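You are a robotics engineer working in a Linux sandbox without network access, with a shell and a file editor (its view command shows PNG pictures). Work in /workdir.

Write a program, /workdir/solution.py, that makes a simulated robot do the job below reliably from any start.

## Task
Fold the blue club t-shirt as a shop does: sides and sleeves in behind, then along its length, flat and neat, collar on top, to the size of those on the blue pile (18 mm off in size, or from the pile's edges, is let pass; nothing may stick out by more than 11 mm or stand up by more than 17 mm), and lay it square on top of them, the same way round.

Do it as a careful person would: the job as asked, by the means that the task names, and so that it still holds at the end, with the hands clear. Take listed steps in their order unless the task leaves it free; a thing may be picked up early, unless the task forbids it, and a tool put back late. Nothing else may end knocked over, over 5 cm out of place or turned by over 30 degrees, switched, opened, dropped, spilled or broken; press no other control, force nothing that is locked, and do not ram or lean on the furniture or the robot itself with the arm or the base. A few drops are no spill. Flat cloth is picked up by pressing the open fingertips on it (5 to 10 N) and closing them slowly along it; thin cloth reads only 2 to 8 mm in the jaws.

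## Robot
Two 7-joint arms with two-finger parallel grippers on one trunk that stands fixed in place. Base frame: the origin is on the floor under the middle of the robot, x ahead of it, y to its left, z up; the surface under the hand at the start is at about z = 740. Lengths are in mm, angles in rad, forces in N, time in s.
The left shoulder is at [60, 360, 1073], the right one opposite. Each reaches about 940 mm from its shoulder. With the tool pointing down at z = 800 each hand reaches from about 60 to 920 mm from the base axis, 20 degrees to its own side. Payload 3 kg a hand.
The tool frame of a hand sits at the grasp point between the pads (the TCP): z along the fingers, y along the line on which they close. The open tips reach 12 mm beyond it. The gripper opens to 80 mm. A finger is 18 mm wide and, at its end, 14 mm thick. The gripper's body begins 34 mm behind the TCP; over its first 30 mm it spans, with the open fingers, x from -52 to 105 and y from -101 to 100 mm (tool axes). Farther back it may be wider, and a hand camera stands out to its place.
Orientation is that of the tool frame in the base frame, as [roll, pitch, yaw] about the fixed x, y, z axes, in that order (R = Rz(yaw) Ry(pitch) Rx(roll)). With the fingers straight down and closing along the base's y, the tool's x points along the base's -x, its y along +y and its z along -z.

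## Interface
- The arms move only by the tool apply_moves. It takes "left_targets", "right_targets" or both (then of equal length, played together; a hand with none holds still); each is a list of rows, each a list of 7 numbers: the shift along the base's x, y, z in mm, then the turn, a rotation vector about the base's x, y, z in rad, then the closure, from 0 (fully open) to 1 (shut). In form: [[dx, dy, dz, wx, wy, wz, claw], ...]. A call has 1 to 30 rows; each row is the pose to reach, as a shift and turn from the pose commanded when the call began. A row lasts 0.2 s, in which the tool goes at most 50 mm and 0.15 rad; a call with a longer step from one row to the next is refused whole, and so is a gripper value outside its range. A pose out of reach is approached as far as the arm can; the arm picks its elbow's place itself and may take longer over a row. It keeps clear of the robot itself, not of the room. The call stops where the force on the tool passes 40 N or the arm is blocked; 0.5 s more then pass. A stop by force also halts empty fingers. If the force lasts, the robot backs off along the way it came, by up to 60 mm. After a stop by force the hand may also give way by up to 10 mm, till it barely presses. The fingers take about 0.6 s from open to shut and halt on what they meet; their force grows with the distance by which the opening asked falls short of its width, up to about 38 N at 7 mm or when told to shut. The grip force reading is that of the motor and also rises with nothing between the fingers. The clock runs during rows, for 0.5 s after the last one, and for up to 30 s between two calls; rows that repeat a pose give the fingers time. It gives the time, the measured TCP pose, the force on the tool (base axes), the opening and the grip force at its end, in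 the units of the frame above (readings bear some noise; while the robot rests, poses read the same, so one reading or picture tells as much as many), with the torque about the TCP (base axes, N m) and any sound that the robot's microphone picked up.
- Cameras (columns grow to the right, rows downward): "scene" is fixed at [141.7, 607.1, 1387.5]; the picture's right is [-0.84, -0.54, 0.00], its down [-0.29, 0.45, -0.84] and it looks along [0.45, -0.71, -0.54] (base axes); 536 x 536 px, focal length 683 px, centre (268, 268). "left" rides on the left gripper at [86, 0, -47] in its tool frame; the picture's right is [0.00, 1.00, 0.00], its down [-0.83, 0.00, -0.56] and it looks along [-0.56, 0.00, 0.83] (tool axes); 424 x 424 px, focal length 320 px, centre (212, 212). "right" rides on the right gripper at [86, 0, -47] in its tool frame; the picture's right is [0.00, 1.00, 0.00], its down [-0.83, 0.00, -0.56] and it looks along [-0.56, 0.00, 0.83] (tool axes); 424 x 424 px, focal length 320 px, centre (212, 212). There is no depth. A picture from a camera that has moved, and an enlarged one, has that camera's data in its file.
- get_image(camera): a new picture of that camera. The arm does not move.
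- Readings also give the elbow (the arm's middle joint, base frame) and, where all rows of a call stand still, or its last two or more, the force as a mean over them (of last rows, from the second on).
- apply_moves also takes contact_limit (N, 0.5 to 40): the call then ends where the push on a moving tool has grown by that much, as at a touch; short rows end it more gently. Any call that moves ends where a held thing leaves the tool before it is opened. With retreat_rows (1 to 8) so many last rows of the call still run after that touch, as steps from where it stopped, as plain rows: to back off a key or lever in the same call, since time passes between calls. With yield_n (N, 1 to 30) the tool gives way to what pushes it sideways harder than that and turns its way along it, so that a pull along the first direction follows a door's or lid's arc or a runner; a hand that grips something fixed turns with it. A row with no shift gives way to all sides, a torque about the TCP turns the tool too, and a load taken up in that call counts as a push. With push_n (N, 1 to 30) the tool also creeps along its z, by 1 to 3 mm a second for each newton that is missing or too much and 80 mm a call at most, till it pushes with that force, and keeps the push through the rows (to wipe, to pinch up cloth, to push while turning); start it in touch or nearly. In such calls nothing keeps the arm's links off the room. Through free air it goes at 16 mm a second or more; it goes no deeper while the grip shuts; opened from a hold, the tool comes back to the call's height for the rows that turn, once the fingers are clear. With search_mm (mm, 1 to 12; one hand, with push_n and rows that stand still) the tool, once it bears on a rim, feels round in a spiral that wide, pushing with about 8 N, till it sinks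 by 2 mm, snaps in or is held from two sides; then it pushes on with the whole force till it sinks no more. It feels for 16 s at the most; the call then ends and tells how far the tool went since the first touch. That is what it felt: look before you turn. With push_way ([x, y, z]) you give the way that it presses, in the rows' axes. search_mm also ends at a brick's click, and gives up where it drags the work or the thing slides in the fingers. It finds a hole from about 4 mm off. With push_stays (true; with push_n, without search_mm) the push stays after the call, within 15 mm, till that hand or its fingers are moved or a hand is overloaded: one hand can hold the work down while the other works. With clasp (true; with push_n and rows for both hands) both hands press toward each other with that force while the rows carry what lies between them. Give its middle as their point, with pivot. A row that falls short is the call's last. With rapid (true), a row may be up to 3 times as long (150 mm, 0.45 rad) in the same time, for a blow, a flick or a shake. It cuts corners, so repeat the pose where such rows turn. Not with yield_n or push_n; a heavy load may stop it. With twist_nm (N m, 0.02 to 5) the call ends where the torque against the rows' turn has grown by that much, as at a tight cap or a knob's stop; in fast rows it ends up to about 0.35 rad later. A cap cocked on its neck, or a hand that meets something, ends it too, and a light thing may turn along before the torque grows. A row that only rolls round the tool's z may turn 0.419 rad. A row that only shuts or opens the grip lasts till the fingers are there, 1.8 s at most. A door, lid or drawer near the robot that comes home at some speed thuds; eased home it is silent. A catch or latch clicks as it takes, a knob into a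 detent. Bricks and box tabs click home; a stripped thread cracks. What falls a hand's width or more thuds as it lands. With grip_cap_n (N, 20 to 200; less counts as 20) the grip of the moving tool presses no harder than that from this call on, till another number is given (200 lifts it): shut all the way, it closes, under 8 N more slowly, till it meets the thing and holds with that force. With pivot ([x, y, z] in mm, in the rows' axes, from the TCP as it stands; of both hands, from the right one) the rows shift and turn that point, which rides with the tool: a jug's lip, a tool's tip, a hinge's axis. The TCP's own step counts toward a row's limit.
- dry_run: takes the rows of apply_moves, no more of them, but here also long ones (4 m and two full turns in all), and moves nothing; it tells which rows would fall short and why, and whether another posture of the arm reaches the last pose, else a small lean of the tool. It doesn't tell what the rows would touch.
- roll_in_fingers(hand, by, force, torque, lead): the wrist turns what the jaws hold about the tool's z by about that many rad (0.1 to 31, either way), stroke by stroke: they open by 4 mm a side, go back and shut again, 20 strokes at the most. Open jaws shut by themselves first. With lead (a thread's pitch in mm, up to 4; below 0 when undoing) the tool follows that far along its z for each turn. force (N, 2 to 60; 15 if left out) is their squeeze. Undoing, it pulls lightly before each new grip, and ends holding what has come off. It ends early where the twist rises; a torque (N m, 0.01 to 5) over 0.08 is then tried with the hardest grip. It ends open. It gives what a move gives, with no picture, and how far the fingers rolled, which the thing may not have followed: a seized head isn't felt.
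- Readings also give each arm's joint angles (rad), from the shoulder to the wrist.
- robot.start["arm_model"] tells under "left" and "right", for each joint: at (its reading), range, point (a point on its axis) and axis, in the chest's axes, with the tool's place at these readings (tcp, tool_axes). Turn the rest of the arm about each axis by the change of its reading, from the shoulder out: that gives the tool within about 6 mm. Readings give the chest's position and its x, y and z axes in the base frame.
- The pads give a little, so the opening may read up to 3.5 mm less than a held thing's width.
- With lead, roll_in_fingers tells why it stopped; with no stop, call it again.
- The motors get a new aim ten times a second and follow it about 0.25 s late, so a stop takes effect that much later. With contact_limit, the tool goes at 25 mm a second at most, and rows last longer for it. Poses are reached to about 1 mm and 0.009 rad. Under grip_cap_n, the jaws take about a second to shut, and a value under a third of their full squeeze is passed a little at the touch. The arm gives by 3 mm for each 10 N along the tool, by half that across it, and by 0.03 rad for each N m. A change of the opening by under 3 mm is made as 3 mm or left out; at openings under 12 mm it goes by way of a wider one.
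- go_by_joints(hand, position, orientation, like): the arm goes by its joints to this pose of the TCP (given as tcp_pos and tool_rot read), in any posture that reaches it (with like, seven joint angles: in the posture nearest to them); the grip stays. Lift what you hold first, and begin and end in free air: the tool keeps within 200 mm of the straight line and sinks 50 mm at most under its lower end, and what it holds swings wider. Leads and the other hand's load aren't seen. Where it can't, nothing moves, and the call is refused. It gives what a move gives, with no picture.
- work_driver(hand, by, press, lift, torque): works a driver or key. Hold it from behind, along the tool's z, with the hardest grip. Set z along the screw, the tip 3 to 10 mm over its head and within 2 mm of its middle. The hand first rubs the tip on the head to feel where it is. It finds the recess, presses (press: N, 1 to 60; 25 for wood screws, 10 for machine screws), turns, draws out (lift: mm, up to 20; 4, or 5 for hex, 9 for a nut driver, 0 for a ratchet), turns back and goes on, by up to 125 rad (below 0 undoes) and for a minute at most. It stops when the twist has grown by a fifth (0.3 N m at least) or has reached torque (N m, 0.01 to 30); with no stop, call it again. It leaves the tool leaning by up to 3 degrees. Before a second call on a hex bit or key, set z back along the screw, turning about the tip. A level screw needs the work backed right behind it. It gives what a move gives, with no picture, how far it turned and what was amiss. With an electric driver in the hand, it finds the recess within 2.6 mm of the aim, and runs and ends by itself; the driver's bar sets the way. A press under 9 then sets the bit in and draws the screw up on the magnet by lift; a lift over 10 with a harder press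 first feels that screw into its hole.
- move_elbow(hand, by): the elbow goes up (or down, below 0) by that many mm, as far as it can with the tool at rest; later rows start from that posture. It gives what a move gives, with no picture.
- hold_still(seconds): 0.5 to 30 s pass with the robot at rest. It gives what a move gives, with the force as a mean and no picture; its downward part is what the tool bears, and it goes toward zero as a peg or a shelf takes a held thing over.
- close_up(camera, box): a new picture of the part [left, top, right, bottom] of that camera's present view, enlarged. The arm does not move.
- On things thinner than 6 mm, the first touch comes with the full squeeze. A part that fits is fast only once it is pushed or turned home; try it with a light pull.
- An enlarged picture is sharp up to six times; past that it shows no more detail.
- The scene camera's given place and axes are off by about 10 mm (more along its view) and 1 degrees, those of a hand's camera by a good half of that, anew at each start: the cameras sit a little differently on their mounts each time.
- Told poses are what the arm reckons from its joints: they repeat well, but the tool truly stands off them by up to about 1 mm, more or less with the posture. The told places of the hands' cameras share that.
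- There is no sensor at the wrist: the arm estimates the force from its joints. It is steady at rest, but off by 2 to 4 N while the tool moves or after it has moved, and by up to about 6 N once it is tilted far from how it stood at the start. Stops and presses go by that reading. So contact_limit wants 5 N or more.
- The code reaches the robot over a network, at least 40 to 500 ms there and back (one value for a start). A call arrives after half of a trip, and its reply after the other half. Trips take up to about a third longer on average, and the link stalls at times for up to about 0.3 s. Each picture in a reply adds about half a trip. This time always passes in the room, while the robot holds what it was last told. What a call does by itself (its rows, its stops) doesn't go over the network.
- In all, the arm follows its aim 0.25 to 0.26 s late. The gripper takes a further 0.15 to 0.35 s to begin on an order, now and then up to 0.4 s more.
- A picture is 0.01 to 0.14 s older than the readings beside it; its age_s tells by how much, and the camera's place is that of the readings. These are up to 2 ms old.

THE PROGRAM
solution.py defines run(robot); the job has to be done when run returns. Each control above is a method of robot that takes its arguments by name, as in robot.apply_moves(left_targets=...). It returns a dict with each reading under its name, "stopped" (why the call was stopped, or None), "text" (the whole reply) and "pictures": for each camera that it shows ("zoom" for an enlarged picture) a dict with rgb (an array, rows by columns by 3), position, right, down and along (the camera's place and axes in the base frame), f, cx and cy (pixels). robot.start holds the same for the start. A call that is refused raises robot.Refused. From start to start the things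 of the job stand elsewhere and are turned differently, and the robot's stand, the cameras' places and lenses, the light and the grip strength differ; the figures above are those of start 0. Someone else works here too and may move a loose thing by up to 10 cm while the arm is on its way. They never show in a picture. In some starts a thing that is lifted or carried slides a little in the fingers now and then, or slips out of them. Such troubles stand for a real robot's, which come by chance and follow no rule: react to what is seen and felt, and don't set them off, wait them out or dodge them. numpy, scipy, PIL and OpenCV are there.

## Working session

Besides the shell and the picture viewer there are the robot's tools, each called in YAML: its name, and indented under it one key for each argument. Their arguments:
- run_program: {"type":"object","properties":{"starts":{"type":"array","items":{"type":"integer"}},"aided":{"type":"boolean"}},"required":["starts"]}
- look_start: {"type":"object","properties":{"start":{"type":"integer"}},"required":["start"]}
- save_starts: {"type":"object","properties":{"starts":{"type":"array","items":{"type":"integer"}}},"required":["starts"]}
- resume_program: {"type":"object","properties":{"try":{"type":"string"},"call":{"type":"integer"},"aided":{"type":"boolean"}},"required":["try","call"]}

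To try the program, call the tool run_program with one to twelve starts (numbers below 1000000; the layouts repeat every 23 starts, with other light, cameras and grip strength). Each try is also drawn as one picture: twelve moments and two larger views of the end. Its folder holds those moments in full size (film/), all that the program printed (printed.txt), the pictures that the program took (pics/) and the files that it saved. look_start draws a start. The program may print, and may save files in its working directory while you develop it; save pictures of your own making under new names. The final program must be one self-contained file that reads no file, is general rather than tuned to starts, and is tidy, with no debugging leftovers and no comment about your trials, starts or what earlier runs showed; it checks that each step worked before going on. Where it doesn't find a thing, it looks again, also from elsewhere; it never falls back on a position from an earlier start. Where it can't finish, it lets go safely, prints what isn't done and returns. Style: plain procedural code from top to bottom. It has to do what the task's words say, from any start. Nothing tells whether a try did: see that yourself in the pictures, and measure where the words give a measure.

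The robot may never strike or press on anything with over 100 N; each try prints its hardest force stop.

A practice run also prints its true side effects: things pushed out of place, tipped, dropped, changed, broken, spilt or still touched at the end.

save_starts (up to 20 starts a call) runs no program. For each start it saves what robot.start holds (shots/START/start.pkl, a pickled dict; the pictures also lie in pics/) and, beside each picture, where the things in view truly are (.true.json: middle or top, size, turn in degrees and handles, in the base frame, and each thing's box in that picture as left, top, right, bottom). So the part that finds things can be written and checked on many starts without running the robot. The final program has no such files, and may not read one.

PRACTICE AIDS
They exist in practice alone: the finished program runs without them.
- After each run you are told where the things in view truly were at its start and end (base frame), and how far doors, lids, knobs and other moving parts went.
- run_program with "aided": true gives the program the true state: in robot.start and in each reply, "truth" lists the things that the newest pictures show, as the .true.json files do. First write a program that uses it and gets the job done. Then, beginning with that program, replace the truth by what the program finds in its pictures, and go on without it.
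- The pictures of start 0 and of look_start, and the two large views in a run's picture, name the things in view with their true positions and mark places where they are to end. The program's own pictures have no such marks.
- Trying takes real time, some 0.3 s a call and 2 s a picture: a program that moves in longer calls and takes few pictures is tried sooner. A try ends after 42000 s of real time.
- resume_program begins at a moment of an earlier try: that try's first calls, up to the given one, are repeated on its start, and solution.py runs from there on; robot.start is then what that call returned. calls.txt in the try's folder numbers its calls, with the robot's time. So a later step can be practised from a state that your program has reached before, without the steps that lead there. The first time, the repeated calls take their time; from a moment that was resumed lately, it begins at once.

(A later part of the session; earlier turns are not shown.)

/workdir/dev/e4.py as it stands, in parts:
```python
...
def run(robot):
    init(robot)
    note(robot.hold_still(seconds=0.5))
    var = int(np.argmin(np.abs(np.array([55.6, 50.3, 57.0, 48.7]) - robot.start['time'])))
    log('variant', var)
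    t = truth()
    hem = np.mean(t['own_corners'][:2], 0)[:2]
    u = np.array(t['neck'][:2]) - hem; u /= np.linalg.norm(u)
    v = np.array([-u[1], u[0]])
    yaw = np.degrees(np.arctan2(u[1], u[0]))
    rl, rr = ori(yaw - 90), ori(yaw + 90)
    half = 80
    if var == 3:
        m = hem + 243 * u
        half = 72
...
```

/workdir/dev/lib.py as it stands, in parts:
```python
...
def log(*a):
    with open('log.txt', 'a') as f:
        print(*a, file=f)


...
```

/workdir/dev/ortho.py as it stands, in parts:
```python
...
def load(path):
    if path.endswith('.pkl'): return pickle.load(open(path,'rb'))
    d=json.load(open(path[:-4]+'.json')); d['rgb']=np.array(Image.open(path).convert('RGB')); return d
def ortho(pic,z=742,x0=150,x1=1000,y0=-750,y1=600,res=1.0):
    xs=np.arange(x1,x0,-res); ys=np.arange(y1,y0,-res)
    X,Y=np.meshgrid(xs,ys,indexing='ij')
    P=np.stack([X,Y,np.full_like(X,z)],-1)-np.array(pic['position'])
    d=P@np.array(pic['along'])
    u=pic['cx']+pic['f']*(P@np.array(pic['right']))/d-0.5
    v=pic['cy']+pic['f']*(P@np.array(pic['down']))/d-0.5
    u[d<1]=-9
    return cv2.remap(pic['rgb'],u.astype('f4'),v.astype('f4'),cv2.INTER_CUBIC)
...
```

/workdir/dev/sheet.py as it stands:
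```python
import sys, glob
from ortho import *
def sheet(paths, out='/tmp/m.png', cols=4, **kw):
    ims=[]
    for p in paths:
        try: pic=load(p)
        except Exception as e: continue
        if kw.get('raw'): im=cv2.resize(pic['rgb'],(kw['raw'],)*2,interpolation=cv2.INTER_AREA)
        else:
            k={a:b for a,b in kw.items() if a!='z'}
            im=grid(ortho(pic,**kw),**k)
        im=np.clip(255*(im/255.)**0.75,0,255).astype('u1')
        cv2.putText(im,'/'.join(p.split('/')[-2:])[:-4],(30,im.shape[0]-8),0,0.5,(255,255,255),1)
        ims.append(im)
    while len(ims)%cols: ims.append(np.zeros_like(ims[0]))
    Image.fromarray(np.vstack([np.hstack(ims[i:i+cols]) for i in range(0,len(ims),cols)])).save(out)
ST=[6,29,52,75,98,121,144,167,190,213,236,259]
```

View /tmp/m.png

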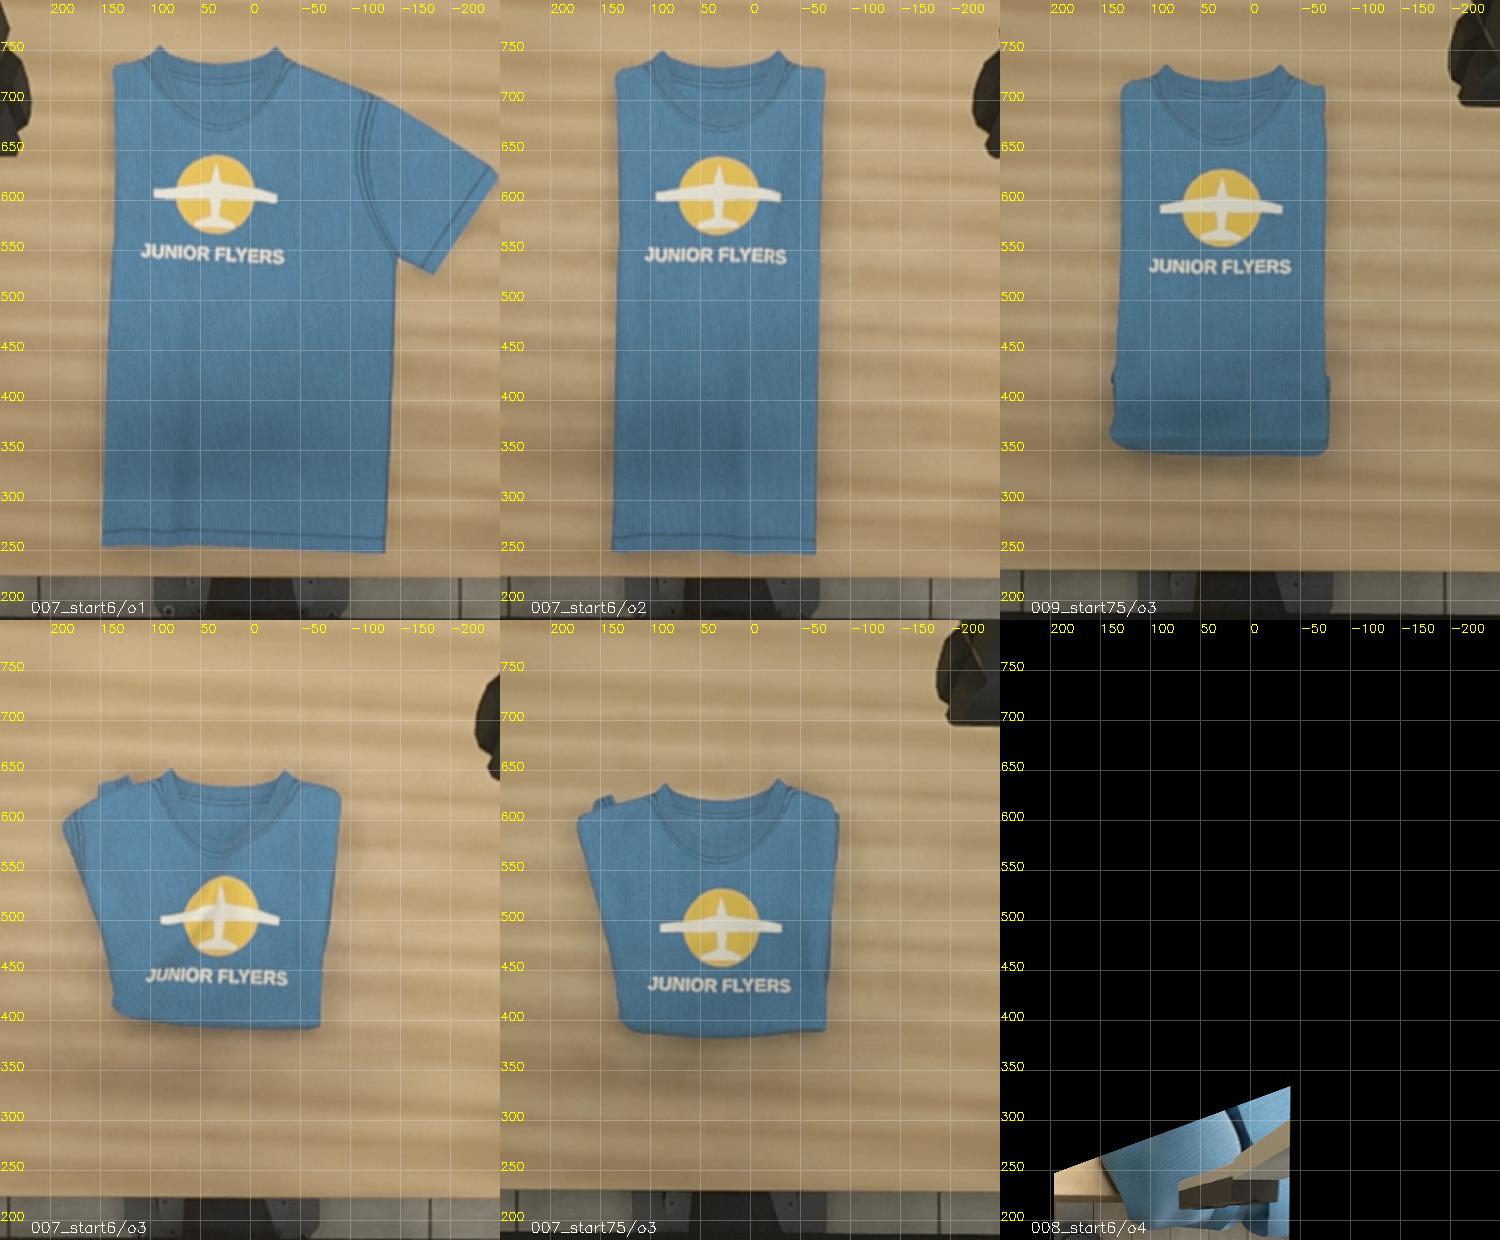

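```bash
cd /workdir/dev; cat > vis.py <<'EOF'
import numpy as np
import cv2
from scipy.optimize import least_squares
from scipy.spatial.transform import Rotation as Rot

TABLE = 740.0
MOUNT_ERROR = np.zeros(6)


def axes(yaw):
    """Unit vectors along a heading (degrees) and to the left of it."""
    a = np.radians(yaw)
    return np.array([np.cos(a), np.sin(a)]), np.array([-np.sin(a), np.cos(a)])


def heading(direction):
    return float(np.degrees(np.arctan2(direction[1], direction[0])))


def camera_frame(pic):
    """Place and axes (as columns) of a picture's camera, corrected for its mount."""
    told = np.column_stack([pic['right'], pic['down'], pic['along']])
    return pic['position'] + told @ MOUNT_ERROR[3:], told @ Rot.from_rotvec(MOUNT_ERROR[:3]).as_matrix()


def sample(pic, image, xy, z):
    """The values that an image has at the points xy of the level plane z."""
    place, frame = camera_frame(pic)
    p = (np.dstack([xy, np.full(xy.shape[:2], z)]) - place) @ frame
    px = p[..., :2] / np.maximum(p[..., 2:], 1.0) * pic['f'] + [pic['cx'] - 0.5, pic['cy'] - 0.5]
    px = px.astype(np.float32)
    return cv2.remap(image, px[..., 0], px[..., 1], cv2.INTER_LINEAR)


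def grid(centre, half, step):
    steps = np.arange(-half, half + step, step)
    return np.dstack(np.meshgrid(centre[0] + steps, centre[1] + steps, indexing='ij'))


def in_sight(pic):
    """1 where a picture shows the room, 0 at its rim and behind the open fingers."""
    h, w = pic['rgb'].shape[:2]
    seen = np.zeros((h, w), np.float32)
    seen[2:-2, 2:-2] = 1
    seen[int(0.73 * h):, :int(0.24 * w)] = 0
    seen[int(0.73 * h):, int(0.76 * w):] = 0
    return seen


def blueness(pic):
    """About 1 on the blue cloth and 0 on all that is grey, white or warm in colour."""
    rgb = cv2.GaussianBlur(pic['rgb'].astype(np.float32), (0, 0), 0.6) + 10
    tint = np.log(rgb[..., 2] / rgb[..., 0])
    blue = tint[tint > 0.25]
    level = np.median(blue) if blue.size > 500 else 0.55
    return np.clip(1 + (tint - level) / 0.7, 0, 1).astype(np.float32)


def calibrate(pics, centre):
    """Find the camera's mounting error that makes several views of the flat shirt agree."""
    xy = grid(centre, 330, 3)
    images = [cv2.GaussianBlur(blueness(p), (0, 0), 1800 / (p['position'][2] - TABLE) * p['f'] / 320 / 2) for p in pics]
    seen = [sample(p, cv2.erode(in_sight(p), np.ones((21, 21))), xy, TABLE) > 0.99 for p in pics]
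    shirt = cv2.dilate(blob(pics[0], xy, TABLE, centre), np.ones((13, 13))) > 0
    scale = np.array([0.01] * 3 + [6.0] * 3)

    def misfit(x):
        MOUNT_ERROR[:] = x * scale
        views = [sample(p, im, xy, TABLE + 2) for p, im in zip(pics, images)]
        pairs = [(views[i] - views[j])[seen[i] & seen[j] & shirt] for i in range(len(pics)) for j in range(i)]
        return np.concatenate(pairs + [0.5 * x])

    def slopes(x):
        return np.column_stack([(misfit(x + d) - misfit(x - d)) / 0.2 for d in 0.1 * np.eye(6)])

    MOUNT_ERROR[:] = least_squares(misfit, np.zeros(6), slopes, max_nfev=15).x * scale


def blob(pic, xy, z, near):
    """Filled mask, over the points xy, of the large blue patch nearest to a place."""
    mask = (sample(pic, blueness(pic), xy, z) > 0.5).astype(np.uint8)
    step = xy[1, 0, 0] - xy[0, 0, 0]
    patches = [c for c in cv2.findContours(mask, cv2.RETR_EXTERNAL, cv2.CHAIN_APPROX_NONE)[0]
               if cv2.contourArea(c) * step ** 2 > 15000]
    mask[:] = 0
    if patches:
        at = tuple(map(float, (near - xy[0, 0])[::-1] / step))
        cv2.drawContours(mask, [max(patches, key=lambda c: cv2.pointPolygonTest(c, at, True))], -1, 1, -1)
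    return mask


def outline(pic, near, z):
    """Points round the blue thing nearest to a place, and whether all of it is in sight; None if there is none."""
    xy = grid(near, 480, 1)
    mask = blob(pic, xy, z, near)
    if not mask.any():
        return None, False
    rim = mask > cv2.erode(mask, np.ones((3, 3)))
    whole = sample(pic, cv2.erode(in_sight(pic), np.ones((5, 5))), xy, z)[rim].min() > 0.5
    return xy[rim], bool(whole)


def profile(points, origin, yaw, stations):
    """How far an outline reaches along a heading at each of some offsets to the left of the origin."""
    u, v = axes(yaw)
    along, across = (points - origin) @ u, (points - origin) @ v
    return np.array([along[np.abs(across - s) < 1.5].max(initial=-1e3) for s in stations])


def edge(points, origin, yaw, start, end):
    """Distance from the origin and outward heading of the straight edge that lies toward a heading."""
    stations = np.arange(start, end, 4.0)
    reach = profile(points, origin, yaw, stations)
    i, j = np.triu_indices(len(stations), len(stations) // 3)
    slope = np.median((reach[j] - reach[i]) / (stations[j] - stations[i]))
    return np.median(reach - slope * stations), yaw - np.degrees(np.arctan(slope))


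def flat_pose(points):
    """Middle of the hem, heading, half width and length of the spread shirt."""
    middle = points.mean(0)

    def lopsided(yaw):
        stations = np.arange(-300, 300, 10.0)
        return np.minimum(np.abs(profile(points, middle, yaw + 90, stations) - profile(points, middle, yaw - 90, -stations)), 40).sum()

    yaw = min(np.arange(-90, 90, 2.0), key=lopsided)
    u, v = axes(yaw)
    if np.mean((points - middle) @ u * np.abs((points - middle) @ v) ** 4) < 0:
        yaw += 180
    hem = middle
    for _ in range(2):
        hem = hem - edge(points, hem, yaw + 180, -140, 140)[0] * axes(yaw)[0]
        left, left_yaw = edge(points, hem, yaw + 90, -240, -20)
        right, right_yaw = edge(points, hem, yaw - 90, 20, 240)
        hem = hem + (left - right) / 2 * axes(yaw)[1]
        yaw = (left_yaw + right_yaw) / 2
    return hem, yaw, (left + right) / 2, ((points - hem) @ axes(yaw)[0]).max()


def box_pose(points, yaw):
    """Middle, heading, width and length of a folded piece whose heading is roughly known."""
    middle = (points.min(0) + points.max(0)) / 2
    for _ in range(3):
        u, v = axes(yaw)
        along = (points - middle) @ u
        middle = middle + (along.max() + along.min()) / 2 * u
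        span = 0.35 * np.ptp(along)
        left, left_yaw = edge(points, middle, yaw + 90, -span, span)
        right, right_yaw = edge(points, middle, yaw - 90, -span, span)
        middle = middle + (left - right) / 2 * v
        yaw = (left_yaw + right_yaw) / 2
    return middle, yaw, left + right, np.ptp(along)
EOF
cat > tv.py <<'EOF'
import pickle,time,sys
from vis import *
for s in [0,1,3,5,7,9,12,18,19,21]:
    d=f'../runs/010_start{s}/'
    L=lambda n: pickle.load(open(d+n+'.pkl','rb'))
    T=L('truth'); sh=[t for t in T if 'club' in t['name']][0]
    T2=L('truth')+L('truth2')
    pile=max([t for t in T2 if 'folded' in t['name']],key=lambda t:t['centre'][2])
    hem=np.mean(sh['own_corners'][:2],0)[:2]; yaw=heading(np.array(sh['neck'][:2])-hem)
    for cam in 'lr':
        if cam=='r' and s in (5,19): continue
        MOUNT_ERROR[:]=0
        c=np.array(sh['centre'][:2])
        pts,wh=outline(L(cam+'2'),c,742); p0=flat_pose(pts)
        t=time.time()
        calibrate([L(cam+k) for k in '210'],c)
        dt=time.time()-t
        pts,wh=outline(L(cam+'2'),c,742); p=flat_pose(pts)
        print(s,cam,np.round(p0[0]-hem,1),round(p0[1]-yaw,1),round(p0[3]),'->',np.round(p[0]-hem,1),round(p[1]-yaw,2),np.round(p[2:],1),wh,np.round(MOUNT_ERROR*[57,57,57,1,1,1],1),round(dt,1))
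    if s in (5,19): continue
    u,v=axes(pile['yaw']+90)
    for n in ['p0','p1']:
        pts,wh=outline(L(n),np.array(pile['centre'][:2]),772)
        b=box_pose(pts,0); e=b[0]-pile['centre'][:2]
        q=pts-pile['centre'][:2]
        print('      ',n,np.round([e@u,e@v],1),round(b[1]-pile['yaw']-90,1),np.round(b[2:],1),wh,np.round([(q@u).min(),(q@u).max(),(q@v).min(),(q@v).max()]), round(edge(pts,b[0],b[1]+180,-70,70)[1]-180-pile['yaw']-90,1))
EOF
python3 tv.py
```

```text
0 l [5.1 6. ] 0.3 490 -> [1.9 1.6] -0.28 [177.9 490.2] True [-0.2  0.7  0.6 -2.3  0.6 -0.4] 1.2
0 r [8.3 0.1] -0.3 493 -> [1.2 0.4] 0.01 [178.1 490.6] True [-0.6 -0.6 -0.2  5.5  0.2 -0.1] 0.6
       p0 [-1.2 -1.8] -0.7 [199.6 229.8] True [-116.  115. -104.  100.] -3.4
       p1 [-2.9 -2.5] -0.4 [198.8 228.1] True [-117.  111. -104.   99.] -3.3
1 l [ 3.4 -3. ] -0.3 504 -> [ 2.4 -0.2] 0.12 [179.  493.7] True [-0.1 -0.3 -0.5 -1.4  4.9 12.7] 1.5
1 r [-1.   4.3] -0.6 496 -> [1.6 0.8] -0.5 [179. 493.] True [ 0.2  0.1 -0.1  2.3  0.5  3.8] 0.9
       p0 [-0.9 -1.3] -1.3 [200.5 229.5] True [-116.  116. -104.  100.] -3.9
       p1 [-1.2 -1.7] -0.7 [200.3 229.2] True [-117.  113. -104.  100.] -4.0
3 l [14.5 -4.7] 0.3 497 -> [ 0.9 -0.3] 0.37 [178.6 492.3] True [-0.9 -0.  -0.1 -4.1  3.9  3.6] 1.5
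3 r [12.5  5.7] 0.2 489 -> [ 0.9 -0.9] -0.19 [178.9 493. ] True [-0.2  0.2  0.4  5.1  7.1 -5. ] 1.1
       p0 [-1.8 -2.4] -0.7 [200.2 230.2] True [-117.  114. -105.   99.] -3.4
       p1 [-3.  -3.4] -0.2 [200.4 229.1] True [-118.  112. -106.   99.] -3.2
5 l [-0.4  3.8] -0.2 507 -> [-0.3  4.9] -0.75 [178.7 491.9] True [-0.3  0.2  0.6  0.  -0.6 17. ] 1.2
7 l [-1.8  6.8] 0.0 493 -> [ 3.5 -2.4] 0.51 [178.4 491.6] True [ 0.   0.7 -0.5 -0.5 -4.8  1.2] 1.1
7 r [11.4  0.9] 0.1 490 -> [ 3.5 -1. ] -0.2 [178.  490.6] True [ 0.1  0.2  0.3  0.3  8.8 -0.5] 0.9
       p0 [-0.4 -2.8] -0.0 [199.2 228.9] True [-115.  114. -105.   99.] -2.6
       p1 [-1.4 -1.8] 0.4 [199.2 227.3] True [-115.  113. -103.  101.] -2.6
9 l [-2.9 -1.9] 0.3 499 -> [ 1.5 -0.1] 0.22 [178.6 492.3] True [ 0.1  0.3  0.1 -4.9 -1.2  7.6] 1.3
9 r [ 4.7 -5.9] -0.2 495 -> [ 3.7 -0.1] -0.16 [178.4 491.8] True [-0.3 -0.7 -0.1  2.2 -1.5  2.9] 0.8
       p0 [ 1.2 -0.3] -1.0 [199.8 229.5] True [-114.  117. -103.  101.] -3.5
       p1 [ 0.8 -0.5] -0.5 [199.3 228.2] True [-114.  115. -103.  101.] -3.7
12 l [ 0.1 -8.8] 0.1 497 -> [1.6 0.6] -0.25 [179.2 493.2] True [-0.  -0.8  0.3  0.5 -0.8  3.3] 0.9
12 r [  6.5 -10.1] -0.3 484 -> [ 3.5 -0.7] -0.41 [177.9 489.4] True [ 0.1 -0.4  0.1 -4.1  2.5 -7.1] 0.7
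       p0 [-2.5  0.4] -0.9 [199.4 227.8] True [-117.  113. -101.  102.] -3.1
       p1 [-2.6 -0.8] -0.3 [198.6 227. ] True [-116.  111. -102.  101.] -3.3
18 l [10.5 -5.7] 0.4 488 -> [ 3.1 -1.9] 0.58 [178.3 491.4] True [-0.4 -0.1 -0.1 -3.7  1.1 -4.9] 0.8
18 r [-3.  -0.3] 0.0 503 -> [1.8 2. ] -0.24 [179.  493.4] True [ 0.  -0.   0.3  0.  -0.9 11.8] 1.2
       p0 [ 0.3 -0.8] -0.2 [200.4 230.7] True [-115.  116. -103.  102.] -2.9
       p1 [-0.6 -1.2] 0.3 [200.6 229.4] True [-115.  114. -103.  102.] -3.0
19 l [ 3.8 -4.6] -0.2 489 -> [ 3. -2.] 0.3 [178.5 493. ] True [-0.  -0.1 -0.5 -3.  -1.1 -4.9] 1.1
21 l [ -0.5 -12. ] 0.2 489 -> [ 1.6 -1.4] -0.4 [179.5 494.5] True [ 0.4 -0.1  0.5 -7.2  1.  -5.8] 1.0
21 r [0.5 4.4] -1.0 488 -> [ 3.1 -0.7] 0.25 [178.8 493.2] True [ 0.3  0.2 -1.3 -0.2 -0.  -4.9] 1.2
       p0 [ 1.4 -2.8] -0.6 [200.4 230.7] True [-114.  118. -106.   99.] -3.5
       p1 [-0.2 -1.9] 0.0 [200.6 229.6] True [-115.  115. -104.  101.] -3.0
```

```bash
cd /workdir/dev; python3 -c "
from sheet import *
sheet(['../runs/010_start%d/p0.pkl'%s for s in [0,1,3,7,9,12,18,21]]+['../shots/%d/pics/000_scene.png'%s for s in [3,9,18,5]],raw=400)
"
```

```text
(no output)
```

View /tmp/m.png

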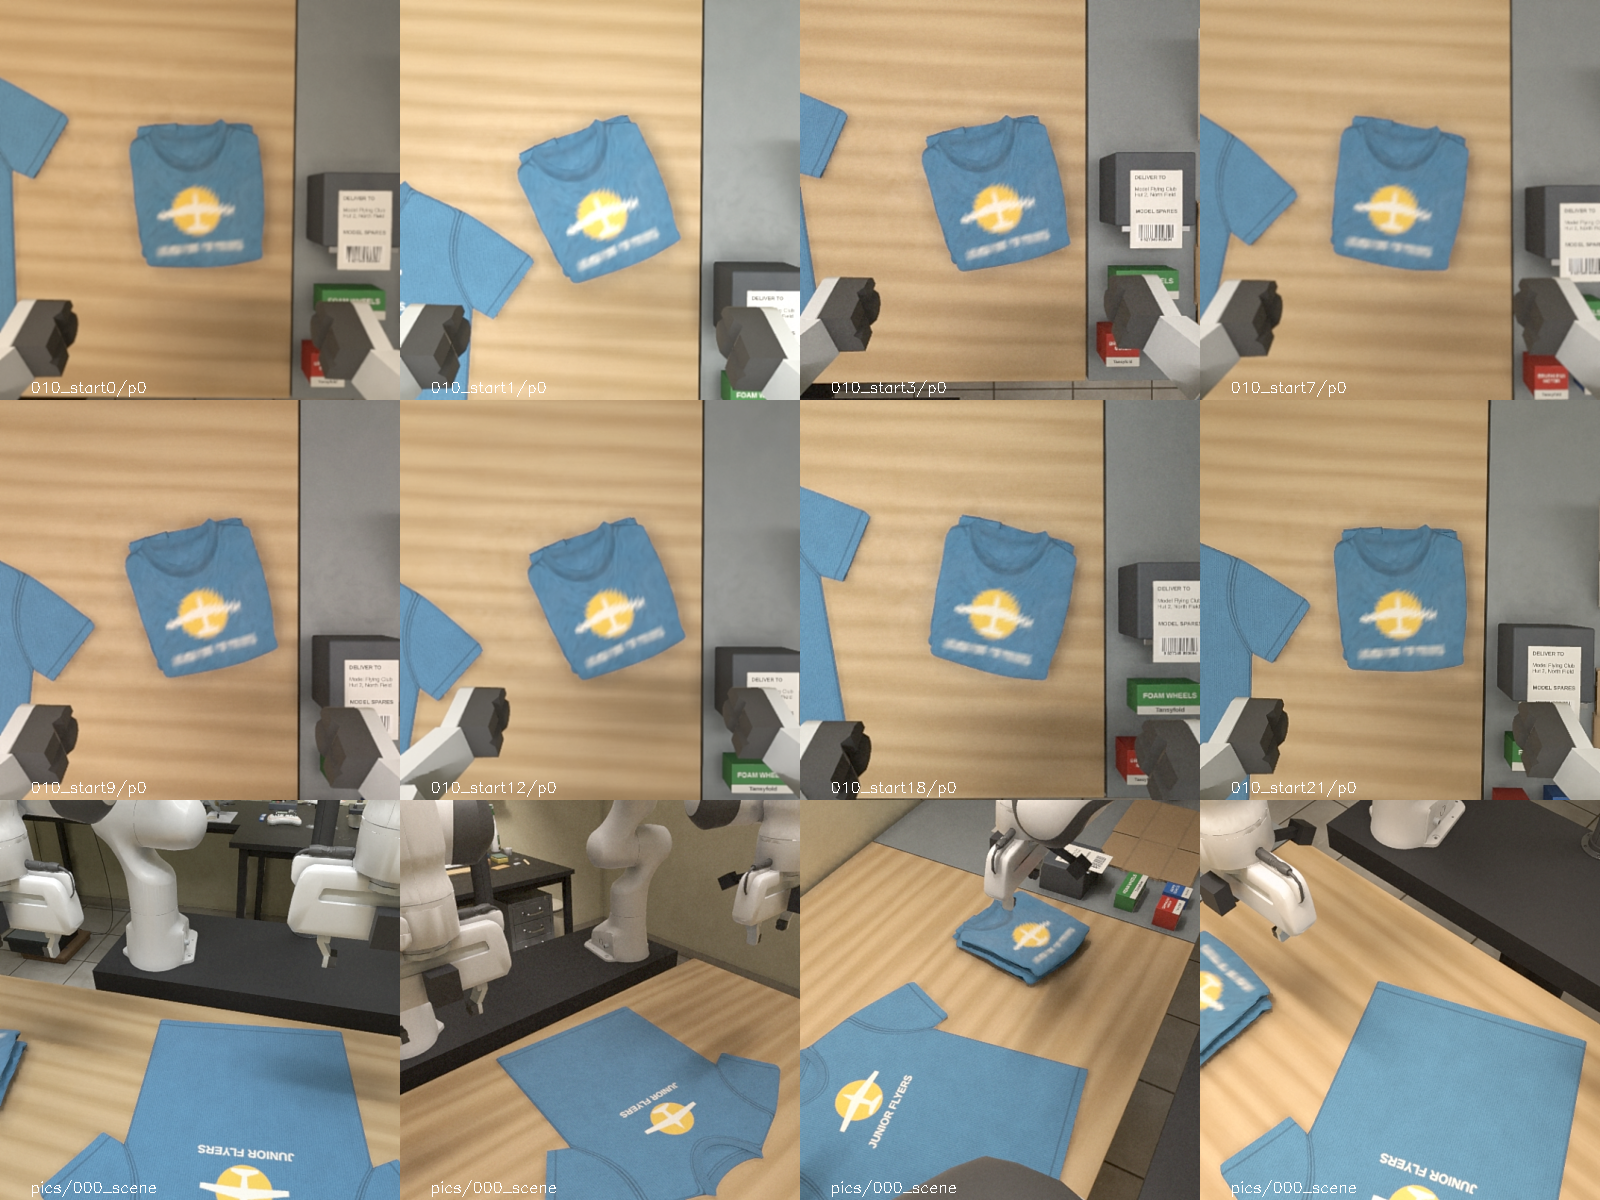

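```bash
cd /workdir/runs; for d in 007_start*; do echo -n "$d: "; python3 - <<EOF
import re
L=open('$d/log.txt').read().split('\n')
print(L[0][:60],end=' ')
for i,l in enumerate(L):
    if l.startswith('[pinched') or l.startswith('[laid'):
        print(l[1]+':'+','.join('/'.join(x.split(' w ')[1].split()) for x in L[i+1:i+3]),end='  ')
print()
EOF
done; head -c 1500 007_start6/calls.txt; ls 007_start6
```

```text
007_start121: {'open': 30, 'rows': 2, 'stretch': 0, 'H': 185, 'tilt': 15,  p:3.6/33.6,3.6/32.8  l:3.6/33.0,3.6/32.4  p:5.4/3.6,5.0/6.0  l:5.0/3.5,5.0/5.0  p:3.2/5.7,6.8/32.7  l:2.5/4.1,6.8/33.4  
007_start144: {'open': 30, 'rows': 2, 'stretch': 4, 'H': 185, 'tilt': 0, ' p:4.3/10.8,5.6/3.5  l:4.2/10.9,3.5/36.6  p:5.0/5.8,3.5/37.2  l:5.0/5.3,3.5/37.0  p:3.1/36.7,7.2/24.1  l:3.0/36.7,7.2/24.1  
007_start167: {'open': 30, 'rows': 2, 'stretch': 4, 'H': 200, 'tilt': 15,  p:5.0/5.9,3.6/32.6  l:4.7/5.0,3.5/32.6  p:3.6/33.0,3.6/33.3  l:3.5/32.8,3.5/33.0  p:2.5/31.6,8.4/8.4  l:2.4/32.1,8.2/8.6  
007_start190: {'open': 30, 'rows': 4, 'stretch': 4, 'H': 185, 'tilt': 15,  p:6.5/3.5,3.6/30.3  l:3.6/30.5,3.6/30.1  p:3.8/30.5,3.8/29.8  l:3.6/29.8,3.6/30.0  p:3.4/30.2,6.7/18.9  l:2.9/30.1,6.7/19.6  
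007_start213: {'open': 22, 'rows': 1, 'stretch': 10, 'H': 185, 'tilt': 15, p:3.6/24.2,4.4/24.2  l:3.6/24.1,4.4/24.0  p:4.1/24.9,4.2/5.9  l:4.1/24.3,3.9/5.6  p:4.2/24.1,7.7/12.4  l:4.2/23.8,7.7/11.9  
007_start236: {'open': 30, 'rows': 2, 'stretch': 18, 'H': 185, 'tilt': 15, p:3.2/43.4,3.2/42.9  l:3.2/43.1,3.2/43.0  p:5.0/4.8,3.2/42.9  l:3.2/42.8,3.2/43.2  p:2.2/13.2,6.8/27.6  l:2.2/12.5,6.8/27.4  
007_start259: {'open': 30, 'rows': 2, 'stretch': 4, 'H': 185, 'tilt': 22,  
007_start29: {'open': 30, 'rows': 1, 'stretch': 4, 'H': 185, 'tilt': 15,  p:4.6/6.6,4.0/24.0  l:4.4/6.3,4.0/24.5  p:4.0/24.1,4.0/23.7  l:4.0/23.6,4.0/24.3  p:7.6/10.0,4.6/23.9  l:7.4/9.2,4.4/24.2  
007_start52: {'open': 22, 'rows': 2, 'stretch': 4, 'H': 185, 'tilt': 15,  p:3.4/31.8,3.7/8.0  l:3.4/32.1,3.7/8.4  p:3.7/32.0,4.3/7.7  l:3.7/31.6,4.0/6.9  p:2.5/7.5,7.1/25.6  l:2.5/7.5,7.1/25.3  
007_start6: {'open': 30, 'rows': 2, 'stretch': 4, 'H': 185, 'tilt': 15,  p:5.8/3.8,5.2/4.7  l:3.6/23.1,5.2/4.4  p:5.2/4.0,5.1/6.8  l:5.1/3.4,5.1/6.9  p:2.2/22.6,7.2/13.6  l:2.1/23.2,7.0/12.0  
007_start75: {'open': 40, 'rows': 2, 'stretch': 4, 'H': 185, 'tilt': 15,  p:3.6/25.5,4.0/24.0  l:3.6/25.4,4.0/24.3  p:4.0/25.1,3.4/39.1  l:4.0/24.9,3.4/38.7  p:3.4/38.8,7.0/39.0  l:3.3/39.2,7.0/39.1  
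007_start98: {'open': 30, 'rows': 2, 'stretch': 10, 'H': 185, 'tilt': 15, p:3.9/23.0,5.3/4.7  l:3.7/22.8,5.1/4.8  p:4.1/22.4,6.0/3.2  l:3.9/23.0,3.9/22.6  p:2.3/6.6,5.1/22.9  l:2.3/5.5,4.8/23.0  
1 3.1 s apply_moves
2 4.5 s apply_moves
3 12.0 s apply_moves
4 14.3 s apply_moves
5 14.7 s get_image
6 19.2 s apply_moves
7 19.6 s get_image
8 20.0 s get_image
9 22.4 s apply_moves
10 23.8 s apply_moves
11 27.2 s apply_moves
12 27.6 s get_image
13 31.0 s apply_moves
14 32.5 s apply_moves
15 39.7 s apply_moves
16 42.5 s apply_moves
17 42.8 s get_image
18 46.1 s apply_moves
19 46.5 s get_image
20 47.0 s get_image
21 48.6 s apply_moves
22 50.3 s apply_moves
23 55.6 s apply_moves
24 55.9 s get_image
25 59.9 s apply_moves
26 61.4 s apply_moves
27 64.0 s apply_moves
28 68.1 s apply_moves
29 68.4 s get_image
30 73.0 s apply_moves
31 73.4 s get_image
32 75.0 s apply_moves
33 76.4 s apply_moves
34 79.8 s apply_moves
35 80.2 s get_image
calls.txt
f1_laid.pkl
f1_laidR.pkl
f1_top.pkl
f2_laid.pkl
f2_laidR.pkl
f2_top.pkl
f3_laid.pkl
f3_top.pkl
film
film.png
log.txt
o1.pkl
o2.pkl
o3.pkl
pics
printed.txt
solution.py
```

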